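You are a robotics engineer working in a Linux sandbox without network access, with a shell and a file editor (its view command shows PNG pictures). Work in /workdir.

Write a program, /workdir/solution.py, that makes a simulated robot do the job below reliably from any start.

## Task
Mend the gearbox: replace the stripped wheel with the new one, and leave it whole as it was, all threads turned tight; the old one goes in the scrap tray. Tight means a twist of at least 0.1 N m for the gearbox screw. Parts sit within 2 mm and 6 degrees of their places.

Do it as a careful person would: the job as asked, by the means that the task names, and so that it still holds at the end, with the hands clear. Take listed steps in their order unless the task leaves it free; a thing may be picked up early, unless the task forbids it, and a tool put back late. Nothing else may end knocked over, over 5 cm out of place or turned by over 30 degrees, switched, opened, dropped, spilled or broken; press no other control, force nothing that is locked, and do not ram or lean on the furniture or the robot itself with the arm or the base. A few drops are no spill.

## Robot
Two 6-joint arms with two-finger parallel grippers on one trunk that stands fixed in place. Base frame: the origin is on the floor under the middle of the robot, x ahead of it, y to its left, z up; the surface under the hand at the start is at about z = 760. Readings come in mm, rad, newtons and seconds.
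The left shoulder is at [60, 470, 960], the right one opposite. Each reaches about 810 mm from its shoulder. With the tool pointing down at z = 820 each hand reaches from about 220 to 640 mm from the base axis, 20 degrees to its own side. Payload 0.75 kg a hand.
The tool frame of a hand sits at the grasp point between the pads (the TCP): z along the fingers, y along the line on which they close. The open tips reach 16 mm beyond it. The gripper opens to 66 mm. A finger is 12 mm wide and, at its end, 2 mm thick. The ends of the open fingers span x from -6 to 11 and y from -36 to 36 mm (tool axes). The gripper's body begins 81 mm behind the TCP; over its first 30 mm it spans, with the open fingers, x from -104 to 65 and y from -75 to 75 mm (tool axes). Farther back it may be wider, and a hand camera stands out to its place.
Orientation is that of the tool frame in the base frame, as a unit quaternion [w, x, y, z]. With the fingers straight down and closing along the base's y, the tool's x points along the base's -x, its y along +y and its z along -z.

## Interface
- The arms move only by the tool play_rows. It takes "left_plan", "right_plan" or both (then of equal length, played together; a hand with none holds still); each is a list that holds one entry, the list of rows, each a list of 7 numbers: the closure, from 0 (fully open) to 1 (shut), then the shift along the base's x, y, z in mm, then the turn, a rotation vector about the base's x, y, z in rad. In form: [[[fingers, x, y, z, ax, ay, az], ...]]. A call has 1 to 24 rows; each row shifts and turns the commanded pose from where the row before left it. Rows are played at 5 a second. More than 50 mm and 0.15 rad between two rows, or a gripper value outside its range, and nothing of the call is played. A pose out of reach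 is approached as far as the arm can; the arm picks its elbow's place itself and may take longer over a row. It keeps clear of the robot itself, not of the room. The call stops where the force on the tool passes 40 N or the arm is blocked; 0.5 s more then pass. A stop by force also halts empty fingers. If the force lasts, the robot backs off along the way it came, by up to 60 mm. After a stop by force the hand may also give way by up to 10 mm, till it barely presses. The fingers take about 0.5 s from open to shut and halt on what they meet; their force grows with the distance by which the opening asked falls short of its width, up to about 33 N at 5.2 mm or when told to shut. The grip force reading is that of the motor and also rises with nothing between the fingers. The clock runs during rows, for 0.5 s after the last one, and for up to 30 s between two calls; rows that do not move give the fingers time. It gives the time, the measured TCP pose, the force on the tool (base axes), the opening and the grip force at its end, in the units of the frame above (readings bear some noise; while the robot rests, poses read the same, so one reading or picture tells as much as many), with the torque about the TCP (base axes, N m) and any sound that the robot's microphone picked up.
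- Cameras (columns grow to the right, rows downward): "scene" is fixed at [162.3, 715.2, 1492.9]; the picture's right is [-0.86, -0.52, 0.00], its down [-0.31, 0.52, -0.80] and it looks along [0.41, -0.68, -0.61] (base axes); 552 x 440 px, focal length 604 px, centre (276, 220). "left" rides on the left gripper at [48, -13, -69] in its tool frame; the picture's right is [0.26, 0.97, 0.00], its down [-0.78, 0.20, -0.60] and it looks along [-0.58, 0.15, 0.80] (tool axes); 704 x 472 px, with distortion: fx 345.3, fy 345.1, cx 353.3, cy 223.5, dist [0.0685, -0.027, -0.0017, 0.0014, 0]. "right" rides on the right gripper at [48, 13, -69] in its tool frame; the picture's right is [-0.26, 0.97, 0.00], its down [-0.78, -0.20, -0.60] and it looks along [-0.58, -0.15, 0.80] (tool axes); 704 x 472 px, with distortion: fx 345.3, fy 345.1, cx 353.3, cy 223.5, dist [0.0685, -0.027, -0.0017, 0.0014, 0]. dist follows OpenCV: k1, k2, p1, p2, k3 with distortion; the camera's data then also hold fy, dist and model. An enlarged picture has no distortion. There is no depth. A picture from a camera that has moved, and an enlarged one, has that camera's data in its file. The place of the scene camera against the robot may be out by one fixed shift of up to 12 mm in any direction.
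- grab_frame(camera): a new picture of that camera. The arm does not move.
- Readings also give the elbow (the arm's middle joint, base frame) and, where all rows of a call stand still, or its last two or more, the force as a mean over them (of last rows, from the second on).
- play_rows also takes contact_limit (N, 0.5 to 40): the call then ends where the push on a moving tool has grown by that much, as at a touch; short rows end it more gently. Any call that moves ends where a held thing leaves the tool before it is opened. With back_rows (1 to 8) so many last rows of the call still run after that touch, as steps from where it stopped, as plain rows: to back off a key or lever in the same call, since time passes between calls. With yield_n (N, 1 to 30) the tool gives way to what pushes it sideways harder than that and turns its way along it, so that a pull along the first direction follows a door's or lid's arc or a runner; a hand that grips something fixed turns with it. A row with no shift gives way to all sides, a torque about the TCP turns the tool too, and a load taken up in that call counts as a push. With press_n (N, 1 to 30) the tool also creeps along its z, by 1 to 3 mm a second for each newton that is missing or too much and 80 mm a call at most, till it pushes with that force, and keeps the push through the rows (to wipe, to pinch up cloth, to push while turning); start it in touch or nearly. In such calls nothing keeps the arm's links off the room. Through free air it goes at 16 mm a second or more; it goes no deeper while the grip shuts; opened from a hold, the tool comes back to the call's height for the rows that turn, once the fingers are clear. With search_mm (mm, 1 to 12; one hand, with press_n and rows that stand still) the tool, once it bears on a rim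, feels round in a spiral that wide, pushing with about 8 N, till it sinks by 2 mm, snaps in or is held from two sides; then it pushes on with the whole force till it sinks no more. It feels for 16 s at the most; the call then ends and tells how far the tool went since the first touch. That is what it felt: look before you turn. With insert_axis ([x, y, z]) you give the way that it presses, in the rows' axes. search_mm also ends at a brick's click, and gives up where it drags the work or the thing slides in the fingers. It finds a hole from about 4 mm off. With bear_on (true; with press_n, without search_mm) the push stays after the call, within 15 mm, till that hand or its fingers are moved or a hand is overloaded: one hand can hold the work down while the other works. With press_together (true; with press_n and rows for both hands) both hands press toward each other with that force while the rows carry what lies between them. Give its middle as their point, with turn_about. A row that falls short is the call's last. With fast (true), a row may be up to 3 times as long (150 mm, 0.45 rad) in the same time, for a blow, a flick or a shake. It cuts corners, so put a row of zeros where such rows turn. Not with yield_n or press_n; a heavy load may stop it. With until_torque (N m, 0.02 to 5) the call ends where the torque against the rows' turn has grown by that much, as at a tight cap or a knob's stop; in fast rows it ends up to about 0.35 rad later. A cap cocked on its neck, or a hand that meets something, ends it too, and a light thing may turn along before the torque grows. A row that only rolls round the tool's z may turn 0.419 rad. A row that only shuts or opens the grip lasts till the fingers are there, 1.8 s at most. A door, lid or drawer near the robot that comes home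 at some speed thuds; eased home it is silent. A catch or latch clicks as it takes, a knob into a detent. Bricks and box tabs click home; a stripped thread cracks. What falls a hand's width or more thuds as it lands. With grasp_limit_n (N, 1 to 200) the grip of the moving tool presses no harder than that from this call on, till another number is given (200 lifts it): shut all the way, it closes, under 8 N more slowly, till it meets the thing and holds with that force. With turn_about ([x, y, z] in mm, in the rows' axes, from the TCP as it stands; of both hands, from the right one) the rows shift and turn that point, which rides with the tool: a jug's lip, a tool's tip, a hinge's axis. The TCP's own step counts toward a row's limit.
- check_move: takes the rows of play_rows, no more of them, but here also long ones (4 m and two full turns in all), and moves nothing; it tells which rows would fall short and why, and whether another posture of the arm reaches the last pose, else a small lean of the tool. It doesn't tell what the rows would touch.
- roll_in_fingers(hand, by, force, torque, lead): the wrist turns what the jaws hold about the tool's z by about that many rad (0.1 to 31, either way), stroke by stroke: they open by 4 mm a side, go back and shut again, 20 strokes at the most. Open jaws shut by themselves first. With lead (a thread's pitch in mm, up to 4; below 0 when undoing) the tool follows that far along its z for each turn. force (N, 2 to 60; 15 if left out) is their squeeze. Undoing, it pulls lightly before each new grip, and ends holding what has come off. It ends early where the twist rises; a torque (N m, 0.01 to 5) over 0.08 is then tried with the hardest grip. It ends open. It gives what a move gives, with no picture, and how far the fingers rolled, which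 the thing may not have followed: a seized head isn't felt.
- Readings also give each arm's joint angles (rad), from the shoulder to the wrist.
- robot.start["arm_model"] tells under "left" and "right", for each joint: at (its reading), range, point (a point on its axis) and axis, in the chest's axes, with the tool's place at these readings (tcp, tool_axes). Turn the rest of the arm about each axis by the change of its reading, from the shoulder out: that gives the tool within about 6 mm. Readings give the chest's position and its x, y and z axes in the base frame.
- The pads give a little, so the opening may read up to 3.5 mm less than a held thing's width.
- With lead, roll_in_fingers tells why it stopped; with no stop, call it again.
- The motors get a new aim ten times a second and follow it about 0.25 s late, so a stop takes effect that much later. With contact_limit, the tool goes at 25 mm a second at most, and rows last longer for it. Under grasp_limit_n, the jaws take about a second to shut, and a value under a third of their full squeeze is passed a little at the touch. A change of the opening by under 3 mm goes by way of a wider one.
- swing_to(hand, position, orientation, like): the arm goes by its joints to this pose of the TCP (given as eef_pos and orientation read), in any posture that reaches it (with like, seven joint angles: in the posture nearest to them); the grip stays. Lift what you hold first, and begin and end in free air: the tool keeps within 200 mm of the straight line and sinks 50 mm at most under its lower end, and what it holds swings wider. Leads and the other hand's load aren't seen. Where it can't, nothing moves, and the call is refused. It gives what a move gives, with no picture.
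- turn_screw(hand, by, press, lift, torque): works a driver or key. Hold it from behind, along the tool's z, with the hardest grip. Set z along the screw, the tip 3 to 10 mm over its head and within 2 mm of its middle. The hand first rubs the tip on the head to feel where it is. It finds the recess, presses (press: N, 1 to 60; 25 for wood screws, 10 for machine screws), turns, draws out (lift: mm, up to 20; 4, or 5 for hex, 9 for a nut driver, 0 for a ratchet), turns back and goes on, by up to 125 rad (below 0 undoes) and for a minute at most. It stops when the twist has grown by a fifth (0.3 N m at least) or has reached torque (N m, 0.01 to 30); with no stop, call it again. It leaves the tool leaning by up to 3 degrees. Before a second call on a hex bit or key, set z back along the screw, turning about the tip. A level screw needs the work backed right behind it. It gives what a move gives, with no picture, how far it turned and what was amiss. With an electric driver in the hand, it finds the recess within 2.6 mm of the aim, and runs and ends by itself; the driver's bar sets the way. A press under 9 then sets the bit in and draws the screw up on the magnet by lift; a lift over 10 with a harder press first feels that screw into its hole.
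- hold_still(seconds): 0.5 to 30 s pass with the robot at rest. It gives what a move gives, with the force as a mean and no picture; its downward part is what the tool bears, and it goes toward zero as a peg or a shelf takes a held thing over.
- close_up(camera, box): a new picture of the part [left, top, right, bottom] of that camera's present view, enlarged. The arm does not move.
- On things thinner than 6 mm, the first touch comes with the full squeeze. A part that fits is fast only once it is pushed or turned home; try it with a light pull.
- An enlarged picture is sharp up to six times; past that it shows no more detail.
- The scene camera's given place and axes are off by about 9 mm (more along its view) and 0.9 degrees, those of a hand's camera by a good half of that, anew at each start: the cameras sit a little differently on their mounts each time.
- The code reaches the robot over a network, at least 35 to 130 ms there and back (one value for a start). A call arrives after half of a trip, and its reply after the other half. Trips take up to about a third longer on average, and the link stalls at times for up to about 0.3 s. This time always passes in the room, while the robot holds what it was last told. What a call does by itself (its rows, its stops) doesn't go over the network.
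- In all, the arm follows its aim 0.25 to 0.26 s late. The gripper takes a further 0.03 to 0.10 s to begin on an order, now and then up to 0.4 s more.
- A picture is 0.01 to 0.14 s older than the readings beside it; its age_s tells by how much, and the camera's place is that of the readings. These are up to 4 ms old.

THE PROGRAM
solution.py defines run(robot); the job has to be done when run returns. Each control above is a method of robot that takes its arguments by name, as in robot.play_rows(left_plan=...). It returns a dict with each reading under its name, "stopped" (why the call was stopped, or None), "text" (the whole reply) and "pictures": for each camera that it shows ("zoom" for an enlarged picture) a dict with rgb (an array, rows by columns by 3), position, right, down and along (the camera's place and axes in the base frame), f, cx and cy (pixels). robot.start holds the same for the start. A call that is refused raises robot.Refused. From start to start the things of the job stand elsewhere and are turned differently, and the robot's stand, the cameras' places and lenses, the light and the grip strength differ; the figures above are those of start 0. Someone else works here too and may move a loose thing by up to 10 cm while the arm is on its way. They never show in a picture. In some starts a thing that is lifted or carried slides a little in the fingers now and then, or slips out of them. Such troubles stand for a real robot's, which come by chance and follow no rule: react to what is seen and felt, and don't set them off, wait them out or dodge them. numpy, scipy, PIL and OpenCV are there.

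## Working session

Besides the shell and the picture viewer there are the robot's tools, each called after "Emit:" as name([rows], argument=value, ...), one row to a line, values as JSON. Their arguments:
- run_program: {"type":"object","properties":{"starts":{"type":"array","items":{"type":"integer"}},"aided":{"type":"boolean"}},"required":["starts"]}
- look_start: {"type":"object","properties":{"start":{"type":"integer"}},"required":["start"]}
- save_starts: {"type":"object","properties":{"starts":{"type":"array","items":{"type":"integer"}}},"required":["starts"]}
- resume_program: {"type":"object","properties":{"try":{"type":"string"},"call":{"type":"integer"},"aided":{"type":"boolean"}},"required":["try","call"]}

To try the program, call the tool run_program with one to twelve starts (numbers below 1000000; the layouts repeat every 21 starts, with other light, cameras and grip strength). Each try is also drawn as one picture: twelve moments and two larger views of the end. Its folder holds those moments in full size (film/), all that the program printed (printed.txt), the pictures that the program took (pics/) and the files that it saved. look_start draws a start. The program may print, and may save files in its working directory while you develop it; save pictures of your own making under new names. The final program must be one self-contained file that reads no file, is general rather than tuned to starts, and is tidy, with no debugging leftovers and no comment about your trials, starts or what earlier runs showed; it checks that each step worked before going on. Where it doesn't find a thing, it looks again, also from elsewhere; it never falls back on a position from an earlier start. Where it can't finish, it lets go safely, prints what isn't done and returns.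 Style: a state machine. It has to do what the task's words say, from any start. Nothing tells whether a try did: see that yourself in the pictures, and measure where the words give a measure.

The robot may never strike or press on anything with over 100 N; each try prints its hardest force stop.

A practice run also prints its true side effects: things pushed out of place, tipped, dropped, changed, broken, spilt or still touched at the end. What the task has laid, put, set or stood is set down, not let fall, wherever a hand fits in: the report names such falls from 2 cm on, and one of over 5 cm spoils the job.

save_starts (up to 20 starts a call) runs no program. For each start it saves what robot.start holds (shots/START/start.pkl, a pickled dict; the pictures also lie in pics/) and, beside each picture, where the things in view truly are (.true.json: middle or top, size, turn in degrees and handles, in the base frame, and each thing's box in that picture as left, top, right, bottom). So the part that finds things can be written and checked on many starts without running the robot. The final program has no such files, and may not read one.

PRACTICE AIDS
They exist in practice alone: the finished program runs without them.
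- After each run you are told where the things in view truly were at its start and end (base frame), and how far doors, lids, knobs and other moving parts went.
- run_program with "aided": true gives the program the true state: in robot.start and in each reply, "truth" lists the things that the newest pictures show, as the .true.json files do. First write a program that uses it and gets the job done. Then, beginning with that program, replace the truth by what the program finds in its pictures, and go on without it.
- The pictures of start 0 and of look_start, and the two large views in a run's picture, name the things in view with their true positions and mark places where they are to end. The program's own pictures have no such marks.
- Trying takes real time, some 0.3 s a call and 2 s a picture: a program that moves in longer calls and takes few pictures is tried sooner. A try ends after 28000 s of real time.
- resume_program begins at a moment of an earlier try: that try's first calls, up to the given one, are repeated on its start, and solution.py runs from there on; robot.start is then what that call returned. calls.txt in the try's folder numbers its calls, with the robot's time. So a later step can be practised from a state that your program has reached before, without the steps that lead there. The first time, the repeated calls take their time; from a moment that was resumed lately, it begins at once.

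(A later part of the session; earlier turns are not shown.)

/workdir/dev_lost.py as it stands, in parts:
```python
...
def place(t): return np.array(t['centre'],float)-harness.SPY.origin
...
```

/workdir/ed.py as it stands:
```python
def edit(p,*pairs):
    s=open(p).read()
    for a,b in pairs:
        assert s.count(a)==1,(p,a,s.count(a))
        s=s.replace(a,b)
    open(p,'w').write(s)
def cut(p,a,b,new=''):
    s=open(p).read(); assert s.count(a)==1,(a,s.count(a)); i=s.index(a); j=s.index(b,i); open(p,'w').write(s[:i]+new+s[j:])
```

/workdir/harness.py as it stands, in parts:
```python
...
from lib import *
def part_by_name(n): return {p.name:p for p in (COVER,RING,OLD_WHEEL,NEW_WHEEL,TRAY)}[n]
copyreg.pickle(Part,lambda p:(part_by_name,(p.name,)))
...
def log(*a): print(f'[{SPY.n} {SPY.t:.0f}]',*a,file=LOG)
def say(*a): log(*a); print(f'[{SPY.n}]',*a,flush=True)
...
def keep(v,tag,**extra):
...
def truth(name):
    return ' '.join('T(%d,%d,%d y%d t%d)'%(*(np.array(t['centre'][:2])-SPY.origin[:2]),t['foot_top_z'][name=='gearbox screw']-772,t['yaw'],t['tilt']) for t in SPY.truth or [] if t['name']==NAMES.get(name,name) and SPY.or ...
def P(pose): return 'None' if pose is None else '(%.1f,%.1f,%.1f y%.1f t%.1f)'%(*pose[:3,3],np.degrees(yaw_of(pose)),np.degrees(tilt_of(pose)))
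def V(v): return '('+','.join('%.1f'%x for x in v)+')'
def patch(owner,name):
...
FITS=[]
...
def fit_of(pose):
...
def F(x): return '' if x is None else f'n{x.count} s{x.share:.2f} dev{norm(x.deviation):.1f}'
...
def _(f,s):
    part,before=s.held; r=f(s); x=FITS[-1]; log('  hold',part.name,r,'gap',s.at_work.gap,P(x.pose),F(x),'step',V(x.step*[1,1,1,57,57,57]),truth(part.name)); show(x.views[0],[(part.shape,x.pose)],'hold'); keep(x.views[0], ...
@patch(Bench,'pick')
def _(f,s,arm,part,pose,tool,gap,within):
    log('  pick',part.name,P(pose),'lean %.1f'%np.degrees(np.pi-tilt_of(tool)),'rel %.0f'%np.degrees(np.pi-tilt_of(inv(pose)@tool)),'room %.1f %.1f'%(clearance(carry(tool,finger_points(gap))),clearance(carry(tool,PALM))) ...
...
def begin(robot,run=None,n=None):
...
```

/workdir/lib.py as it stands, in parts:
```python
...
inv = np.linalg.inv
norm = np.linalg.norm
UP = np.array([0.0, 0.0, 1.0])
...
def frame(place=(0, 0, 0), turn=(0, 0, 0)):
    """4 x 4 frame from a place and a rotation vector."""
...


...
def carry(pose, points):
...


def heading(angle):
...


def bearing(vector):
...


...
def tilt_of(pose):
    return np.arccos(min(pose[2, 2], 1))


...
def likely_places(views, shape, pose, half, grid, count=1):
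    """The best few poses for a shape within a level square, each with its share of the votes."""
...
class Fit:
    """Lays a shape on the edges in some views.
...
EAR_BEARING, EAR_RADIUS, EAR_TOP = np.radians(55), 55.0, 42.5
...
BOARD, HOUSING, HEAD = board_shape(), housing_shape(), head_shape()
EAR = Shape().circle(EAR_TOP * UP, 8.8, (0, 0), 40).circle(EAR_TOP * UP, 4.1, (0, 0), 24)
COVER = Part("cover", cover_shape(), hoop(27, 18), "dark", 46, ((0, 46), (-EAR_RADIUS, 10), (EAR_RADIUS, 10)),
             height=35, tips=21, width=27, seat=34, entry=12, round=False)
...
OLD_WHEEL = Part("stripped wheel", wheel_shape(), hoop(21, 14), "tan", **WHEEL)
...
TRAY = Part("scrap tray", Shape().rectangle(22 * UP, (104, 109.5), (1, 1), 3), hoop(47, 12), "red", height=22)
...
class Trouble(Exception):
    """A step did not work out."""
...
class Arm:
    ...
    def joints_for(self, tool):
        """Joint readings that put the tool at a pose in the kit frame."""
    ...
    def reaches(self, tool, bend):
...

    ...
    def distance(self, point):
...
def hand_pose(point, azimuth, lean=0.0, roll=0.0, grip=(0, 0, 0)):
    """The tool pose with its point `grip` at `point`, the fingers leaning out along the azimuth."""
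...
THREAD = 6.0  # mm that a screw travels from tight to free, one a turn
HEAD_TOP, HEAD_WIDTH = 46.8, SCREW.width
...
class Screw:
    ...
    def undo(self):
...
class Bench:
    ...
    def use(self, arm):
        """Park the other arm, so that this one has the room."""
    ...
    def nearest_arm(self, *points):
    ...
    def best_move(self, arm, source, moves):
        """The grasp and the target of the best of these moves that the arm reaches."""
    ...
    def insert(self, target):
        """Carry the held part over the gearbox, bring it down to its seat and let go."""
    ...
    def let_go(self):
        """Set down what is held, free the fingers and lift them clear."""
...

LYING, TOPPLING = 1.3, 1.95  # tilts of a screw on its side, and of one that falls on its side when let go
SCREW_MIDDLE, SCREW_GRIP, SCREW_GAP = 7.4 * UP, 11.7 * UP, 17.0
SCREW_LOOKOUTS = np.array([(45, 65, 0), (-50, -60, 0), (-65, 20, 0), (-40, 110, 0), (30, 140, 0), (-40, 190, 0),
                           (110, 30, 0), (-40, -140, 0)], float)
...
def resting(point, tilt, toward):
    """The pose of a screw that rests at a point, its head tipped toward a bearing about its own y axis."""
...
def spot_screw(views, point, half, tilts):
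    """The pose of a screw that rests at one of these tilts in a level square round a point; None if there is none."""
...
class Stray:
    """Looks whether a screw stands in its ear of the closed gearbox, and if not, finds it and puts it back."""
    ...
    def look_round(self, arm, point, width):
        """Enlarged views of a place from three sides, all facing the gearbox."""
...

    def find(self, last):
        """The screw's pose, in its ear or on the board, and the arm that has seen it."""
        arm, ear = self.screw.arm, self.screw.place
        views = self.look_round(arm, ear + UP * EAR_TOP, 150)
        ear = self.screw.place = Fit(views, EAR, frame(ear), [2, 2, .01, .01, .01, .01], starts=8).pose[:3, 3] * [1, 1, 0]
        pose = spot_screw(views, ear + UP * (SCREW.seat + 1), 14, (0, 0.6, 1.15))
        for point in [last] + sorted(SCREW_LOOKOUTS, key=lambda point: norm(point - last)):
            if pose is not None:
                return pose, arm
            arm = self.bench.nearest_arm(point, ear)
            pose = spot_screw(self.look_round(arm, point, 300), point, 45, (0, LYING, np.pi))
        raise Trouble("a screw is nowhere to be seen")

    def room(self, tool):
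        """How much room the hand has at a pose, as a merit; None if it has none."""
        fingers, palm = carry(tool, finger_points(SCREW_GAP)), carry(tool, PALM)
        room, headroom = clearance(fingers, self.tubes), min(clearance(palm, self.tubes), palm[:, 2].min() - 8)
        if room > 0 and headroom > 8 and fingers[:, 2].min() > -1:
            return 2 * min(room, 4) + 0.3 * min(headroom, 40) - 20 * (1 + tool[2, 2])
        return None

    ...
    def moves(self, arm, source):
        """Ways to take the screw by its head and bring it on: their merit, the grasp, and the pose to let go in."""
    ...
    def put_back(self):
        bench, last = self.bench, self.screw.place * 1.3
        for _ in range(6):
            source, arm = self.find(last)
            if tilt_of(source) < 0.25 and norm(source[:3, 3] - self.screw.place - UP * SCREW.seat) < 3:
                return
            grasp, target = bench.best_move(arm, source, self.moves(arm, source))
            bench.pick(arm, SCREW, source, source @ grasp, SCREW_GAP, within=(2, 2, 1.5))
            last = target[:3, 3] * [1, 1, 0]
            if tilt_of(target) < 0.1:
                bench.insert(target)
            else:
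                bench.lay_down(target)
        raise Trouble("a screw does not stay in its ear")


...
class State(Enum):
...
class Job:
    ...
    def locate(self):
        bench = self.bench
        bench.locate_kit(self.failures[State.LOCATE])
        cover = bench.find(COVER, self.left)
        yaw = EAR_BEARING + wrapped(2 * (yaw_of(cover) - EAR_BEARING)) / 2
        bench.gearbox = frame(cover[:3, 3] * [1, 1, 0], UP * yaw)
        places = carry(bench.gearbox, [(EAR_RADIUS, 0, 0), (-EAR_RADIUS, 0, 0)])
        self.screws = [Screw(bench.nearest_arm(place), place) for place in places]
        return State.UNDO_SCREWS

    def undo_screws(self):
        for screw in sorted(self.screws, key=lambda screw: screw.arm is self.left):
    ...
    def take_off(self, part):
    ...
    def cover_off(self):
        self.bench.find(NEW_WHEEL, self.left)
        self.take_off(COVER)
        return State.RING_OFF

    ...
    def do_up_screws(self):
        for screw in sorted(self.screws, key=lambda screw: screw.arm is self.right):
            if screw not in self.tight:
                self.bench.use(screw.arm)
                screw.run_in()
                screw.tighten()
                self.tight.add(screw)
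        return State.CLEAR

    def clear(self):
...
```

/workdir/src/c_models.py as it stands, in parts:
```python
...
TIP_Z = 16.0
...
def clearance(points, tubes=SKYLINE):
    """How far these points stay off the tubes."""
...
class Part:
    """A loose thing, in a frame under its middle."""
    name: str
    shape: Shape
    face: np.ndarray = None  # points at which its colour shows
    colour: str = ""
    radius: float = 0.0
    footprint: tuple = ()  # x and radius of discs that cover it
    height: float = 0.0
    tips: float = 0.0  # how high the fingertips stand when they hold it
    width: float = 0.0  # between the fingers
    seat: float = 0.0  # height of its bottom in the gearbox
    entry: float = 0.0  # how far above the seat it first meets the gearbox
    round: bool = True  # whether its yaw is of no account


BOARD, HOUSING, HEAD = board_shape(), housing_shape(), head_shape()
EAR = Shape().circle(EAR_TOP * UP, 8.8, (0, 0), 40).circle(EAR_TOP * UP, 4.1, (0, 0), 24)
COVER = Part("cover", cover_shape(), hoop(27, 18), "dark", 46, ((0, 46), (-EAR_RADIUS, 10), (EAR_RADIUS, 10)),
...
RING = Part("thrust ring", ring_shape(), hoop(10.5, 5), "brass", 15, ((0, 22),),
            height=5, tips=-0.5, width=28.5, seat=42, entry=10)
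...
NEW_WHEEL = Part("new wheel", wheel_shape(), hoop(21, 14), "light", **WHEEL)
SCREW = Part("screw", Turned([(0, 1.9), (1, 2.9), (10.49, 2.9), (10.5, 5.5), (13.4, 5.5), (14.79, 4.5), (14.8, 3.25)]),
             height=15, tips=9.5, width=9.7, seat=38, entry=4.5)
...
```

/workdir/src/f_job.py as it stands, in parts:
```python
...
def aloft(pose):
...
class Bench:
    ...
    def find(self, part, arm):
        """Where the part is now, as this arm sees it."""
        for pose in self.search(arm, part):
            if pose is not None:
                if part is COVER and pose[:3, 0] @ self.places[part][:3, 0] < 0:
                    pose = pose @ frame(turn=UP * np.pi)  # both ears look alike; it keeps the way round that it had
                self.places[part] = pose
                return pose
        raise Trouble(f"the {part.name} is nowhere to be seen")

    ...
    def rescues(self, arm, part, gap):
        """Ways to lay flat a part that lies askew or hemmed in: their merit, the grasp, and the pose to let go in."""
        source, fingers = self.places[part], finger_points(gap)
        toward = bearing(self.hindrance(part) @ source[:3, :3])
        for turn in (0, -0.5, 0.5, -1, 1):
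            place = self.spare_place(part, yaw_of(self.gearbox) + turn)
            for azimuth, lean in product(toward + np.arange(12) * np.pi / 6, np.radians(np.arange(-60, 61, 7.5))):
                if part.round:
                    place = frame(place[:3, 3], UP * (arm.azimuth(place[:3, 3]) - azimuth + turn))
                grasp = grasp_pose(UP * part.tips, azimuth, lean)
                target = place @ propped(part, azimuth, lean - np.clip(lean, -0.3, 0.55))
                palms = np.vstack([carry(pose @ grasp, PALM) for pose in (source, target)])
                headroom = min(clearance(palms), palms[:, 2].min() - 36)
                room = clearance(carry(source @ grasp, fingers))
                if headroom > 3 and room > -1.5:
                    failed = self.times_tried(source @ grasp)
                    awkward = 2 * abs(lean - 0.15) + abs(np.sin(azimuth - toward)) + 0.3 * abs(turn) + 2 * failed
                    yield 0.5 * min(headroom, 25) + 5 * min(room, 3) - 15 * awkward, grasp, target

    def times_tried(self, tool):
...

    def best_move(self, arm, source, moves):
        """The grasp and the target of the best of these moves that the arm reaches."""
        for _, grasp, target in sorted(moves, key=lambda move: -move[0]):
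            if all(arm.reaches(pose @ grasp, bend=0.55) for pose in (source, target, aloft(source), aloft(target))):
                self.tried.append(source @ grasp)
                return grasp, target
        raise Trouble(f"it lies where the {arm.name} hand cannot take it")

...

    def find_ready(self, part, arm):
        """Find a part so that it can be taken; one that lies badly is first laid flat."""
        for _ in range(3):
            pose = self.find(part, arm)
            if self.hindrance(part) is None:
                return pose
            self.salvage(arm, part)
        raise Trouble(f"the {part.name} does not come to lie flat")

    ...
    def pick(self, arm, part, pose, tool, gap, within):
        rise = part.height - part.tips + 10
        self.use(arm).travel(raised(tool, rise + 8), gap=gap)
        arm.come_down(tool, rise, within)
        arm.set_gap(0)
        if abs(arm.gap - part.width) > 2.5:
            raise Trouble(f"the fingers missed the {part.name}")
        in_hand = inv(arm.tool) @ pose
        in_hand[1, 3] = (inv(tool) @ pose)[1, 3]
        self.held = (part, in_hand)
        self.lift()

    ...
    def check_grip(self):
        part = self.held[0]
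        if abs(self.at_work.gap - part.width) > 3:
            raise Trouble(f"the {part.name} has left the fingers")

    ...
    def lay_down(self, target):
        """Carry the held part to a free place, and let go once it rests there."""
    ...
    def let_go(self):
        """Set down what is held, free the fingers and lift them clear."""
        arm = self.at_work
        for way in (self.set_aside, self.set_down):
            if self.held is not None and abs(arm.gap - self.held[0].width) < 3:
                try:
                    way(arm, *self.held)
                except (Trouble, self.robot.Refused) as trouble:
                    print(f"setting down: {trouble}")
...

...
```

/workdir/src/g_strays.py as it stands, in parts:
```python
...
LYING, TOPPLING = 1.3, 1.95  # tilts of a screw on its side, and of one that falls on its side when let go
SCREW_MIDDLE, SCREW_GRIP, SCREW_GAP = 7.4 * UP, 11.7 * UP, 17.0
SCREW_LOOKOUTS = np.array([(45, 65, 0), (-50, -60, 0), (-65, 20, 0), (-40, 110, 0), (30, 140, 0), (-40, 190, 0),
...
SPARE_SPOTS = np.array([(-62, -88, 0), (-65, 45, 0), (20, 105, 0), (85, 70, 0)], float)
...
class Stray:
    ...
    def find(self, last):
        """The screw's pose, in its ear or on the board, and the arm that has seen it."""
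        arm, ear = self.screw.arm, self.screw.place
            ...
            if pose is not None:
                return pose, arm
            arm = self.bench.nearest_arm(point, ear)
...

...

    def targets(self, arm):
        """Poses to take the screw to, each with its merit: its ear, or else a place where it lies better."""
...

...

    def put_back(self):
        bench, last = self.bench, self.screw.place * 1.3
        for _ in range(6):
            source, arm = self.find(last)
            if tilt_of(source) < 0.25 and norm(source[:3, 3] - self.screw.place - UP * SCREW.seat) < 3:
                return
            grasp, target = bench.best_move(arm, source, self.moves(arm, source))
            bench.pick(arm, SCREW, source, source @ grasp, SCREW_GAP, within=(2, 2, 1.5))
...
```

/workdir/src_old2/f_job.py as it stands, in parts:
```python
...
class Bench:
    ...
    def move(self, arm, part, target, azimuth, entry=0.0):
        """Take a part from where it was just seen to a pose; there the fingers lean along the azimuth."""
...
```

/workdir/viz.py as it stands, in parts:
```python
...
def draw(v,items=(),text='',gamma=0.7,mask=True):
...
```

```bash
cd /workdir && cat > m25.py <<'E'
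import sys,pickle,time
from viz import *
import harness
def load(run):
    S=pickle.load(open(f'runs/{run}/states.pkl','rb')); j=pickle.loads(S[max(S)]); j.bench.tried=[]; j.bench.places.setdefault(NEW_WHEEL,frame((50,200,0))); return j
def plan(j,s,source):
    st=Stray(j.bench,s); out=[]
    for k in range(4):
        arm=j.bench.nearest_arm(source[:3,3],s.place); j.bench.tried=[]
        try: g,t=j.bench.best_move(arm,source,st.moves(arm,source))
        except Trouble: out.append('NONE'); break
        out.append('%s%.0f/%.1f>%.0f/%.1f%s'%(arm.name[0],np.degrees(np.pi-tilt_of(source@g)),arm.joints_for(source@g)[5],np.degrees(np.pi-tilt_of(t@g)),arm.joints_for(t@g)[5],'' if tilt_of(t)<.1 else '@(%.0f,%.0f t%.0f)'%(*t[:2,3],np.degrees(tilt_of(t)))))
        if tilt_of(t)<.1: break
        source=resting(carry(t,SCREW_MIDDLE)*[1,1,0],LYING,bearing(t[:3,2]))
    return ' '.join(out)
if __name__=='__main__':
  for r in sys.argv[1:]:
    j=load('052_start'+r)
    for s in j.screws:
        t=time.time(); print(r,s.arm.name,s.place[:2],'dist %.0f'%s.arm.distance(s.place))
        p=s.place*1.4
        for name,src in [('lying%d'%a,resting(p,LYING,np.radians(a))) for a in (0,90,180,270)]+[('up',resting(p,0,0)),('down',resting(p,np.pi,0))]+[('cock%d'%a,resting(s.place+UP*41+2*heading(bearing(s.place)+np.radians(a)),1.1,bearing(s.place)+np.radians(a))) for a in (0,100)]:
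            print('    ',name,plan(j,s,src))
        print('   %.0fs'%(time.time()-t))
E
export OMP_NUM_THREADS=1; (python3 m25.py 149 > v/a.txt &  python3 m25.py 150 > v/b.txt; wait); cat v/a.txt v/b.txt
```

```text
149 right [33.24 48.09] dist 620
     lying0 NONE
     lying90 NONE
     lying180 NONE
     lying270 l26/-1.1>12/2.8@(23,99 t112) l24/2.7>50/-1.4
     up l20/2.2>20/2.2
     down NONE
     cock0 r17/-0.1>6/2.6@(-65,52 t74) r6/-0.5>6/0.0@(-61,51 t74) r6/0.0>6/0.0@(-61,51 t74) r6/0.0>6/0.0@(-61,51 t74)
     cock100 NONE
   75s
149 right [-31.28 -42.31] dist 510
     lying0 NONE
     lying90 NONE
     lying180 NONE
     lying270 r14/2.2>60/2.9
     up r20/-0.4>20/-0.3
     down NONE
     cock0 r33/-0.4>30/-2.3
     cock100 NONE
   8s
150 left [28.84 45.93] dist 471
     lying0 NONE
     lying90 l24/1.6>50/-2.3
     lying180 NONE
     lying270 NONE
     up l10/1.5>10/1.6
     down NONE
     cock0 l33/-2.0>30/1.6
     cock100 l23/-2.4>40/-2.5
   13s
150 left [-31.42 -46.92] dist 506
     lying0 NONE
     lying90 NONE
     lying180 l24/-1.6>50/2.1
     lying270 l14/-0.5>60/2.3
     up l10/2.2>10/1.6
     down NONE
     cock0 l33/2.2>30/-1.5
     cock100 l13/0.5>50/2.1
   16s
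```

```bash
cd /workdir && python3 - <<'E'
from ed import edit,cut
cut('src/g_strays.py',"    def targets(self, arm):","    def put_back(self):",'''    def targets(self, arm, tilts):
        """Poses to take the screw to, each with its merit: upright in its ear, or else to a better place."""
        for tilt, toward in product(tilts, np.arange(12) * np.pi / 6):
            if tilt is None:
                yield 100, frame(self.screw.place + UP * SCREW.seat, UP * toward)
                continue
            for spot in SPARE_SPOTS:
                if clearance(spot[None], self.tubes) > 18:
                    away = norm(spot - self.screw.place) + arm.distance(spot)
                    yield 50 - 30 * np.cos(toward - arm.azimuth(spot)) - 0.1 * away, resting(spot + UP, tilt, toward)

    def moves(self, source):
        """Ways to take the screw and bring it on. Only a grip across its head can set it upright."""
        tilt, toward = tilt_of(source), bearing(source[:3, 2])
        for arm, azimuth, lean in product(self.bench.arms.values(), np.arange(12) * np.pi / 6, np.arange(-8, 9) / 10):
            across = abs(np.sin(tilt) * np.sin(azimuth)) < 0.2
            point = carry(source, SCREW_GRIP if across else SCREW_MIDDLE) + UP * (not across)
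            tool = hand_pose(point, toward + azimuth, lean, grip=(4, 0, TIP_Z - 2.2))
            room, grasp = self.room(tool), inv(source) @ tool
            if room is None or not arm.reaches(tool, bend=0.55):
                continue
            room -= 30 * self.bench.times_tried(tool) + 10 * abs(np.sin(2 * azimuth)) * (not across)
            yaws = bearing(grasp[:3, 1]) + np.array([-1, 1]) * np.pi / 2 if across else [bearing(-source[2, :3])]
            tilts = [LYING] if not across else [None, LYING] if tilt < TOPPLING else [TOPPLING, np.pi]
            for (merit, target), yaw in product(self.targets(arm, tilts), yaws):
                target = target @ frame(turn=-UP * yaw)
                room_there = self.room(target @ grasp)
                if room_there is not None:
                    yield merit + room + room_there - 40 * (tilt_of(target) > 3), arm, grasp, target

''')
edit('src/g_strays.py',("""            source, arm = self.find(last)
""","""            source = self.find(last)
"""),("grasp, target = bench.best_move(arm, source, self.moves(arm, source))","arm, grasp, target = bench.best_move(SCREW, source, self.moves(source))"),
("""The screw's pose, in its ear or on the board, and the arm that has seen it.""","The screw's pose, in its ear or on the board."),
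("return pose, arm","return pose"),("7.4 * UP, 11.7 * UP, 17.0","7.4 * UP, 11.7 * UP, 19.0"))
cut('src/f_job.py',"    def best_move(","    def find_ready(",'''    def best_move(self, part, source, moves):
        """The arm, the grasp and the target of the best of these moves that is within reach."""
        for _, arm, grasp, target in sorted(moves, key=lambda move: -move[0]):
            if all(arm.reaches(pose @ grasp, bend=0.55) for pose in (source, target, aloft(source), aloft(target))):
                self.tried.append(source @ grasp)
                return arm, grasp, target
        raise Trouble(f"the {part.name} lies where no hand can take it")

    def salvage(self, arm, part):
        """Pick up a part that lies badly and lay it flat."""
        source, gap = self.places[part], part.width + (8 if part is RING else 14)
        arm, grasp, target = self.best_move(part, source, self.rescues(arm, part, gap))
        self.pick(arm, part, source, source @ grasp, gap, within=(4, 3, 1.8))
        self.lay_down(target)

''')
edit('src/f_job.py',("- 15 * awkward, grasp, target","- 15 * awkward, arm, grasp, target"),
("if abs(arm.gap - part.width) > 2.5:","if not part.fills(arm.gap):"),
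("if abs(self.at_work.gap - part.width) > 3:","if not part.fills(self.at_work.gap):"),
("abs(arm.gap - self.held[0].width) < 3:","self.held[0].fills(arm.gap):"))
edit('src/c_models.py',("""    round: bool = True  # whether its yaw is of no account
""","""    round: bool = True  # whether its yaw is of no account

    def fills(self, gap):
        return abs(gap - self.width) < (6 if self is SCREW else 2.8)
"""))
edit('m25.py',("arm=j.bench.nearest_arm(source[:3,3],s.place); j.bench.tried=[]","j.bench.tried=[]"),("g,t=j.bench.best_move(arm,source,st.moves(arm,source))","arm,g,t=j.bench.best_move(SCREW,source,st.moves(source))"),
("out.append('%s%.0f","out.append('~'*int(abs(g[2,1])>.25)+'%s%.0f"),("[1,1,0],LYING,bearing","[1,1,0],LYING if tilt_of(t)<3 else np.pi,bearing"))
E
./build.sh; export OMP_NUM_THREADS=1; (python3 m25.py 149 > v/a.txt &  python3 m25.py 150 > v/b.txt; wait); cat v/a.txt v/b.txt
```

```text
149 right [33.24 48.09] dist 620
     lying0 ~l23/2.1>23/-1.8@(-65,38 t74) l40/-1.6>34/2.7
     lying90 l40/-1.5>34/1.9
     lying180 ~l23/2.1>23/1.5@(26,101 t74) l23/-2.7>52/-1.6
     lying270 l23/2.1>23/1.5@(24,111 t74) ~l17/-2.8>17/1.6@(26,101 t74) l23/-2.7>52/-1.6
     up l23/2.1>23/2.2
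     down l23/2.1>23/-2.7@(20,105 t180) l6/-0.8>6/-0.3@(20,105 t180) l6/-0.8>6/-0.3@(20,105 t180) l6/-0.8>6/-0.3@(20,105 t180)
     cock0 ~l17/-2.9>21/-1.3@(-61,39 t74) l40/-0.7>34/2.7
     cock100 l34/-2.3>29/-1.0
   102s
149 right [-31.28 -42.31] dist 510
     lying0 ~r11/2.9>11/-1.0@(-58,-82 t74) r34/-1.8>40/-1.4
     lying90 ~r11/2.9>11/0.3@(-58,-82 t74) r34/-1.8>40/-1.4
     lying180 ~r17/-0.3>17/-1.1@(-56,-84 t74) r23/-2.4>52/2.6
     lying270 r23/1.9>52/2.6
     up r17/-0.3>17/-0.3
     down r17/-0.3>17/0.5@(-62,-88 t180) r11/0.4>11/0.4@(-62,-88 t180) r11/0.4>11/0.4@(-62,-88 t180) r11/0.4>11/0.4@(-62,-88 t180)
     cock0 r34/-0.5>29/-2.3
     cock100 ~r0/2.9>11/-1.1@(-56,-84 t74) r23/-2.4>52/2.6
   98s
150 left [28.84 45.93] dist 471
     lying0 ~l23/-1.4>23/2.0@(-61,39 t74) l29/1.7>46/-2.3
     lying90 l40/-2.1>34/1.4
     lying180 ~l17/1.9>17/1.3@(26,101 t74) l23/-2.6>52/-2.3
     lying270 ~l11/1.5>11/-0.3@(26,101 t74) l23/-2.6>52/-2.3
     up l11/1.5>11/1.6
     down l17/1.4>17/-2.8@(20,105 t180) l6/-1.0>6/0.2@(20,105 t180) l6/-1.0>6/0.2@(20,105 t180) l6/-1.0>6/0.2@(20,105 t180)
     cock0 l34/-2.0>29/1.6
     cock100 ~l0/-1.2>11/-2.1@(24,99 t74) l23/2.2>52/-2.3
   110s
150 left [-31.42 -46.92] dist 506
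     lying0 ~l11/-0.5>11/1.7@(-59,41 t74) l23/-2.0>52/2.1
     lying90 ~l23/1.9>23/2.3@(-61,39 t74) l29/1.7>46/2.0
     lying180 r29/-1.5>46/1.8
     lying270 r29/2.1>46/1.8
     up r11/0.1>11/0.7
     down l11/2.2>11/-0.2@(-65,45 t180) l11/0.6>11/-0.2@(-65,45 t180) l11/0.6>11/-0.2@(-65,45 t180) l11/0.6>11/-0.2@(-65,45 t180)
     cock0 r29/0.3>34/-1.5
     cock100 l17/0.5>46/2.0
   107s
```

```bash
cd /workdir && python3 - <<'E'
from ed import edit,cut
edit('src/g_strays.py',("LYING, TOPPLING = 1.3, 1.95","LYING, TOPPLING = 1.3, 2.05"))
cut('src/g_strays.py',"    def find(self, last):","    def room(self, tool):",'''    def stands_in_ear(self, views):
        ear = Fit(views, EAR, frame(self.screw.place), [2.5, 2.5, .01, .01, .01, .01], starts=12).pose
        self.screw.place = ear[:3, 3] * [1, 1, 0]
        return max(likely_places(views, HEAD, frame(self.screw.place + UP * top), 1.5, 0.15)[0][0]
                   for top in HEAD_TOP + np.arange(0, THREAD + 1.5, 0.7)) > 0.3

    def find(self, views, last):
        """The screw's pose: on the ear that these views show, or else on the board."""
        pose = spot_screw(views, self.screw.place + UP * (EAR_TOP - 2), 14, (0, 0.6, 1.15))
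        for point in [last] + sorted(SCREW_LOOKOUTS, key=lambda point: norm(point - last)):
            if pose is not None:
                return pose
            views = self.look_round(self.bench.nearest_arm(point), point, 260)
            pose = spot_screw(views, point, 45, (0, LYING, np.pi))
        raise Trouble("a screw is nowhere to be seen")

''')
edit('src/g_strays.py',("""            source = self.find(last)
            if tilt_of(source) < 0.25 and norm(source[:3, 3] - self.screw.place - UP * SCREW.seat) < 3:
                return
""","""            views = self.look_round(self.screw.arm, self.screw.place + UP * EAR_TOP, 150)
            if self.stands_in_ear(views):
                return
            source = self.find(views, last)
"""),
("""        bench, last = self.bench, self.screw.place * 1.3
""","""        bench, last = self.bench, self.screw.place * 1.3
        self.screw.angle = None
"""),
("""            last = target[:3, 3] * [1, 1, 0]
            if tilt_of(target) < 0.1:
                bench.insert(target)
            else:
                bench.lay_down(target)
""","""            if tilt_of(target) < 0.1:
                bench.insert(target)
            else:
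                bench.lay_down(target)
                last = target[:3, 3] * [1, 1, 0]
"""))
edit('src/a_geometry.py',("np.arccos(min(pose[2, 2], 1))","np.arccos(np.clip(pose[2, 2], -1, 1))"))
edit('src/h_states.py',("""        self.bench.find(NEW_WHEEL, self.left)
        self.take_off(COVER)
""","""        bench = self.bench
        bench.find(NEW_WHEEL, self.left)
        if self.failures[State.COVER_OFF] and norm(bench.find(COVER, self.left)[:3, 3] - UP * COVER.seat) < 6:
            # A cover that falls back may knock its screws out of the ears, or into their threads.
            for screw in self.screws:
                Stray(bench, screw).put_back()
                bench.use(screw.arm)
                screw.undo()
        self.take_off(COVER)
"""),
("""            if screw not in self.tight:
""","""            if screw not in self.tight:
                if any(self.failures[state] for state in (State.COVER_OFF, State.COVER_ON, State.DO_UP_SCREWS)):
                    Stray(self.bench, screw).put_back()
"""))
edit('harness.py',("(COVER,RING,OLD_WHEEL,NEW_WHEEL,TRAY)}","(COVER,RING,OLD_WHEEL,NEW_WHEEL,TRAY,SCREW)}"),
("NAMES={","NAMES={'screw':'gearbox screw',"),
("t['foot_top_z'][name=='gearbox screw']-772","t['centre'][2]-772 if name=='screw' else t['foot_top_z'][name=='gearbox screw']-772"),
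("    part,before=s.held; r=f(s); x=FITS[-1]; log(","    part,before=s.held; r=f(s); x=FITS[-1]\n    if part is SCREW: SPY.grab_frame(camera=s.at_work.name); log('  hold screw gap',s.at_work.gap,V(carry(s.at_work.tool@before,SCREW_MIDDLE)),'t%.0f'%np.degrees(tilt_of(s.at_work.tool@before)),truth('screw')); return r\n    log("))
open('harness.py','a').write('''@patch(Stray,'look_round')
def _(f,s,arm,point,width):
    vs=f(s,arm,point,width)
    for i,v in enumerate(vs): keep(v,f'round{i}',point=point,width=width,ear=s.screw.place,truth=[(np.array(t['centre'])-SPY.origin,t['yaw'],t['tilt']) for t in SPY.truth or [] if t['name']=='gearbox screw'])
    return vs
@patch(Stray,'stands_in_ear')
def _(f,s,vs):
    old=lib.likely_places; got=[]; lib.likely_places=lambda *a:(got.append(old(*a)),got[-1])[1]; before=s.screw.place
    try: r=f(s,vs)
    finally: lib.likely_places=old
    b=max((g[0] for g in got),key=lambda g:g[0]); log('  in ear',r,V(s.screw.place),'moved',V(s.screw.place-before),F(FITS[-1]),'votes %.2f top %.1f'%(b[0],b[1][2,3]),truth('screw')); return r
@patch(lib,'spot_screw')
def _(f,vs,point,half,tilts):
    FITS.clear(); t=time.process_time(); pose=f(vs,point,half,tilts); x=fit_of(pose) or max(FITS,key=lambda x:x.score)
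    log('  screw?',V(point),pose is not None,V(carry(x.pose,SCREW_MIDDLE)),'t%.0f dir %.0f'%(np.degrees(tilt_of(x.pose)),np.degrees(bearing(x.pose[:3,2]))),F(x),'score %.0f'%x.score,truth('screw'),'%.0fs'%(time.process_time()-t))
    cv2.imwrite(f'v{SPY.n:04d}_screw.jpg',np.hstack([cv2.resize(viz.draw(v,[(SCREW.shape,x.pose)],str(SPY.n)),(704,472)) for v in vs]),[1,88]); return pose
@patch(Bench,'best_move')
def _(f,s,part,source,moves):
    t=time.process_time(); arm,g,target=f(s,part,source,moves); log('  move',part.name,arm.name,'lean %.0f roll %.1f -> lean %.0f roll %.1f'%(np.degrees(np.pi-tilt_of(source@g)),arm.joints_for(source@g)[5],np.degrees(np.pi-tilt_of(target@g)),arm.joints_for(target@g)[5]),P(target),'%.0fs'%(time.process_time()-t)); return arm,g,target
''')
E
./build.sh; cat > dev_stray.py <<'E'
import sys,os,pickle; sys.path.insert(0,'/workdir')
import harness, numpy as np
from lib import *
from harness import say, keep, truth
from builtins import print
POINTS={157:('052_start157',304),150:('052_start150',286),155:('052_start155',267),148:('052_start148',262),149:('052_start149',252)}
@harness.guarded
def run(robot):
    n=int(os.getcwd().split('start')[-1])
    job=harness.begin(robot,*POINTS[n]); b=job.bench; harness.MAX_LOOKS=999
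    b.find(NEW_WHEEL,job.left)
    for s in job.screws:
        for k in range(3):
            try:
                Stray(b,s).put_back(); say('BACK',truth('screw')); break
            except (Trouble,robot.Refused) as t: say(t); b.let_go()
E
cp dev_stray.py solution.py
```

```text
(no output)
```

Emit:
resume_program(try="052_start157", call=304, aided=true)

```text
start 157: the program ran to its end; ended at 851 s after 141 calls; force stops 1, the hardest at 42 N; side effects: none; picture: runs/053_start157/film.png
truly, at the start (base frame, mm): wheel middle [580.0, 304.0, 786.0], turned 177.0 degrees; gearbox cover middle [455.0, 90.0, 824.0], turned -125.0 degrees; gearbox screw middle [487.0, 135.0, 812.0], turned -90.0 degrees; gearbox screw middle [424.0, 45.0, 812.0], turned -90.0 degrees; scrap top [550.0, -180.0, 776.0], turned -90.0 degrees; yellow stubby screwdriver middle [425.0, -161.0, 820.0], turned 96.0 degrees; spare wiper motor middle [473.0, 31.0, 802.0], turned -90.0 degrees; scrap tray middle [550.0, -180.0, 785.0], turned -90.0 degrees; gearbox kit board middle [495.0, 70.0, 784.0], turned -90.0 degrees; red motor switch middle [688.0, -160.0, 878.0], turned to 12.0 degrees (shut -12.0, open 12.0); black switch box middle [688.0, -160.0, 865.0], turned -90.0 degrees; red supply lead middle [700.0, -300.0, 861.0]; red battery lead middle [743.0, 0.0, 880.0]
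truly, at the end (base frame, mm): wheel middle [580.0, 304.0, 786.0], turned 177.0 degrees; gearbox cover middle [456.0, 89.0, 824.0], turned -126.0 degrees; gearbox screw middle [424.0, 44.0, 818.0], turned -45.0 degrees; scrap top [550.0, -180.0, 776.0], turned -90.0 degrees; spare wiper motor middle [474.0, 29.0, 802.0], turned -90.0 degrees; gearbox kit board middle [495.0, 70.0, 784.0], turned -90.0 degrees; yellow stubby screwdriver middle [425.0, -162.0, 820.0], turned 96.0 degrees; scrap tray middle [550.0, -180.0, 785.0], turned -90.0 degrees; red battery lead middle [743.0, 0.0, 880.0]; red motor switch middle [688.0, -160.0, 878.0], turned to 12.0 degrees (shut -12.0, open 12.0); black switch box middle [688.0, -160.0, 865.0], turned -90.0 degrees; red crocodile clip middle [809.0, -28.0, 963.0], turned -85.0 degrees; driver kit board middle [605.0, 70.0, 544.0], turned -90.0 degrees; red supply lead middle [700.0, -300.0, 861.0]; lead battery middle [843.0, -31.0, 908.0], turned -85.0 degrees; black battery lead middle [801.0, -177.0, 895.0]
truly, parts that move: red motor switch turns from -12 (shut) to 12 (open) degrees: 12 at the start, 12 to 12 on the way, 12 at the end
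[335] the screw lies where no hand can take it
[360] the screw lies where no hand can take it
[388] the left arm was stopped: stopped in row 5 (left hand): the force on the tool passed its limit at 42 N (the readings are from after the stop); the commanded pose is now the measured one
[445] BACK T(-31,-46,46 y-45 t0)
[445] END t 849 cpu 193
```

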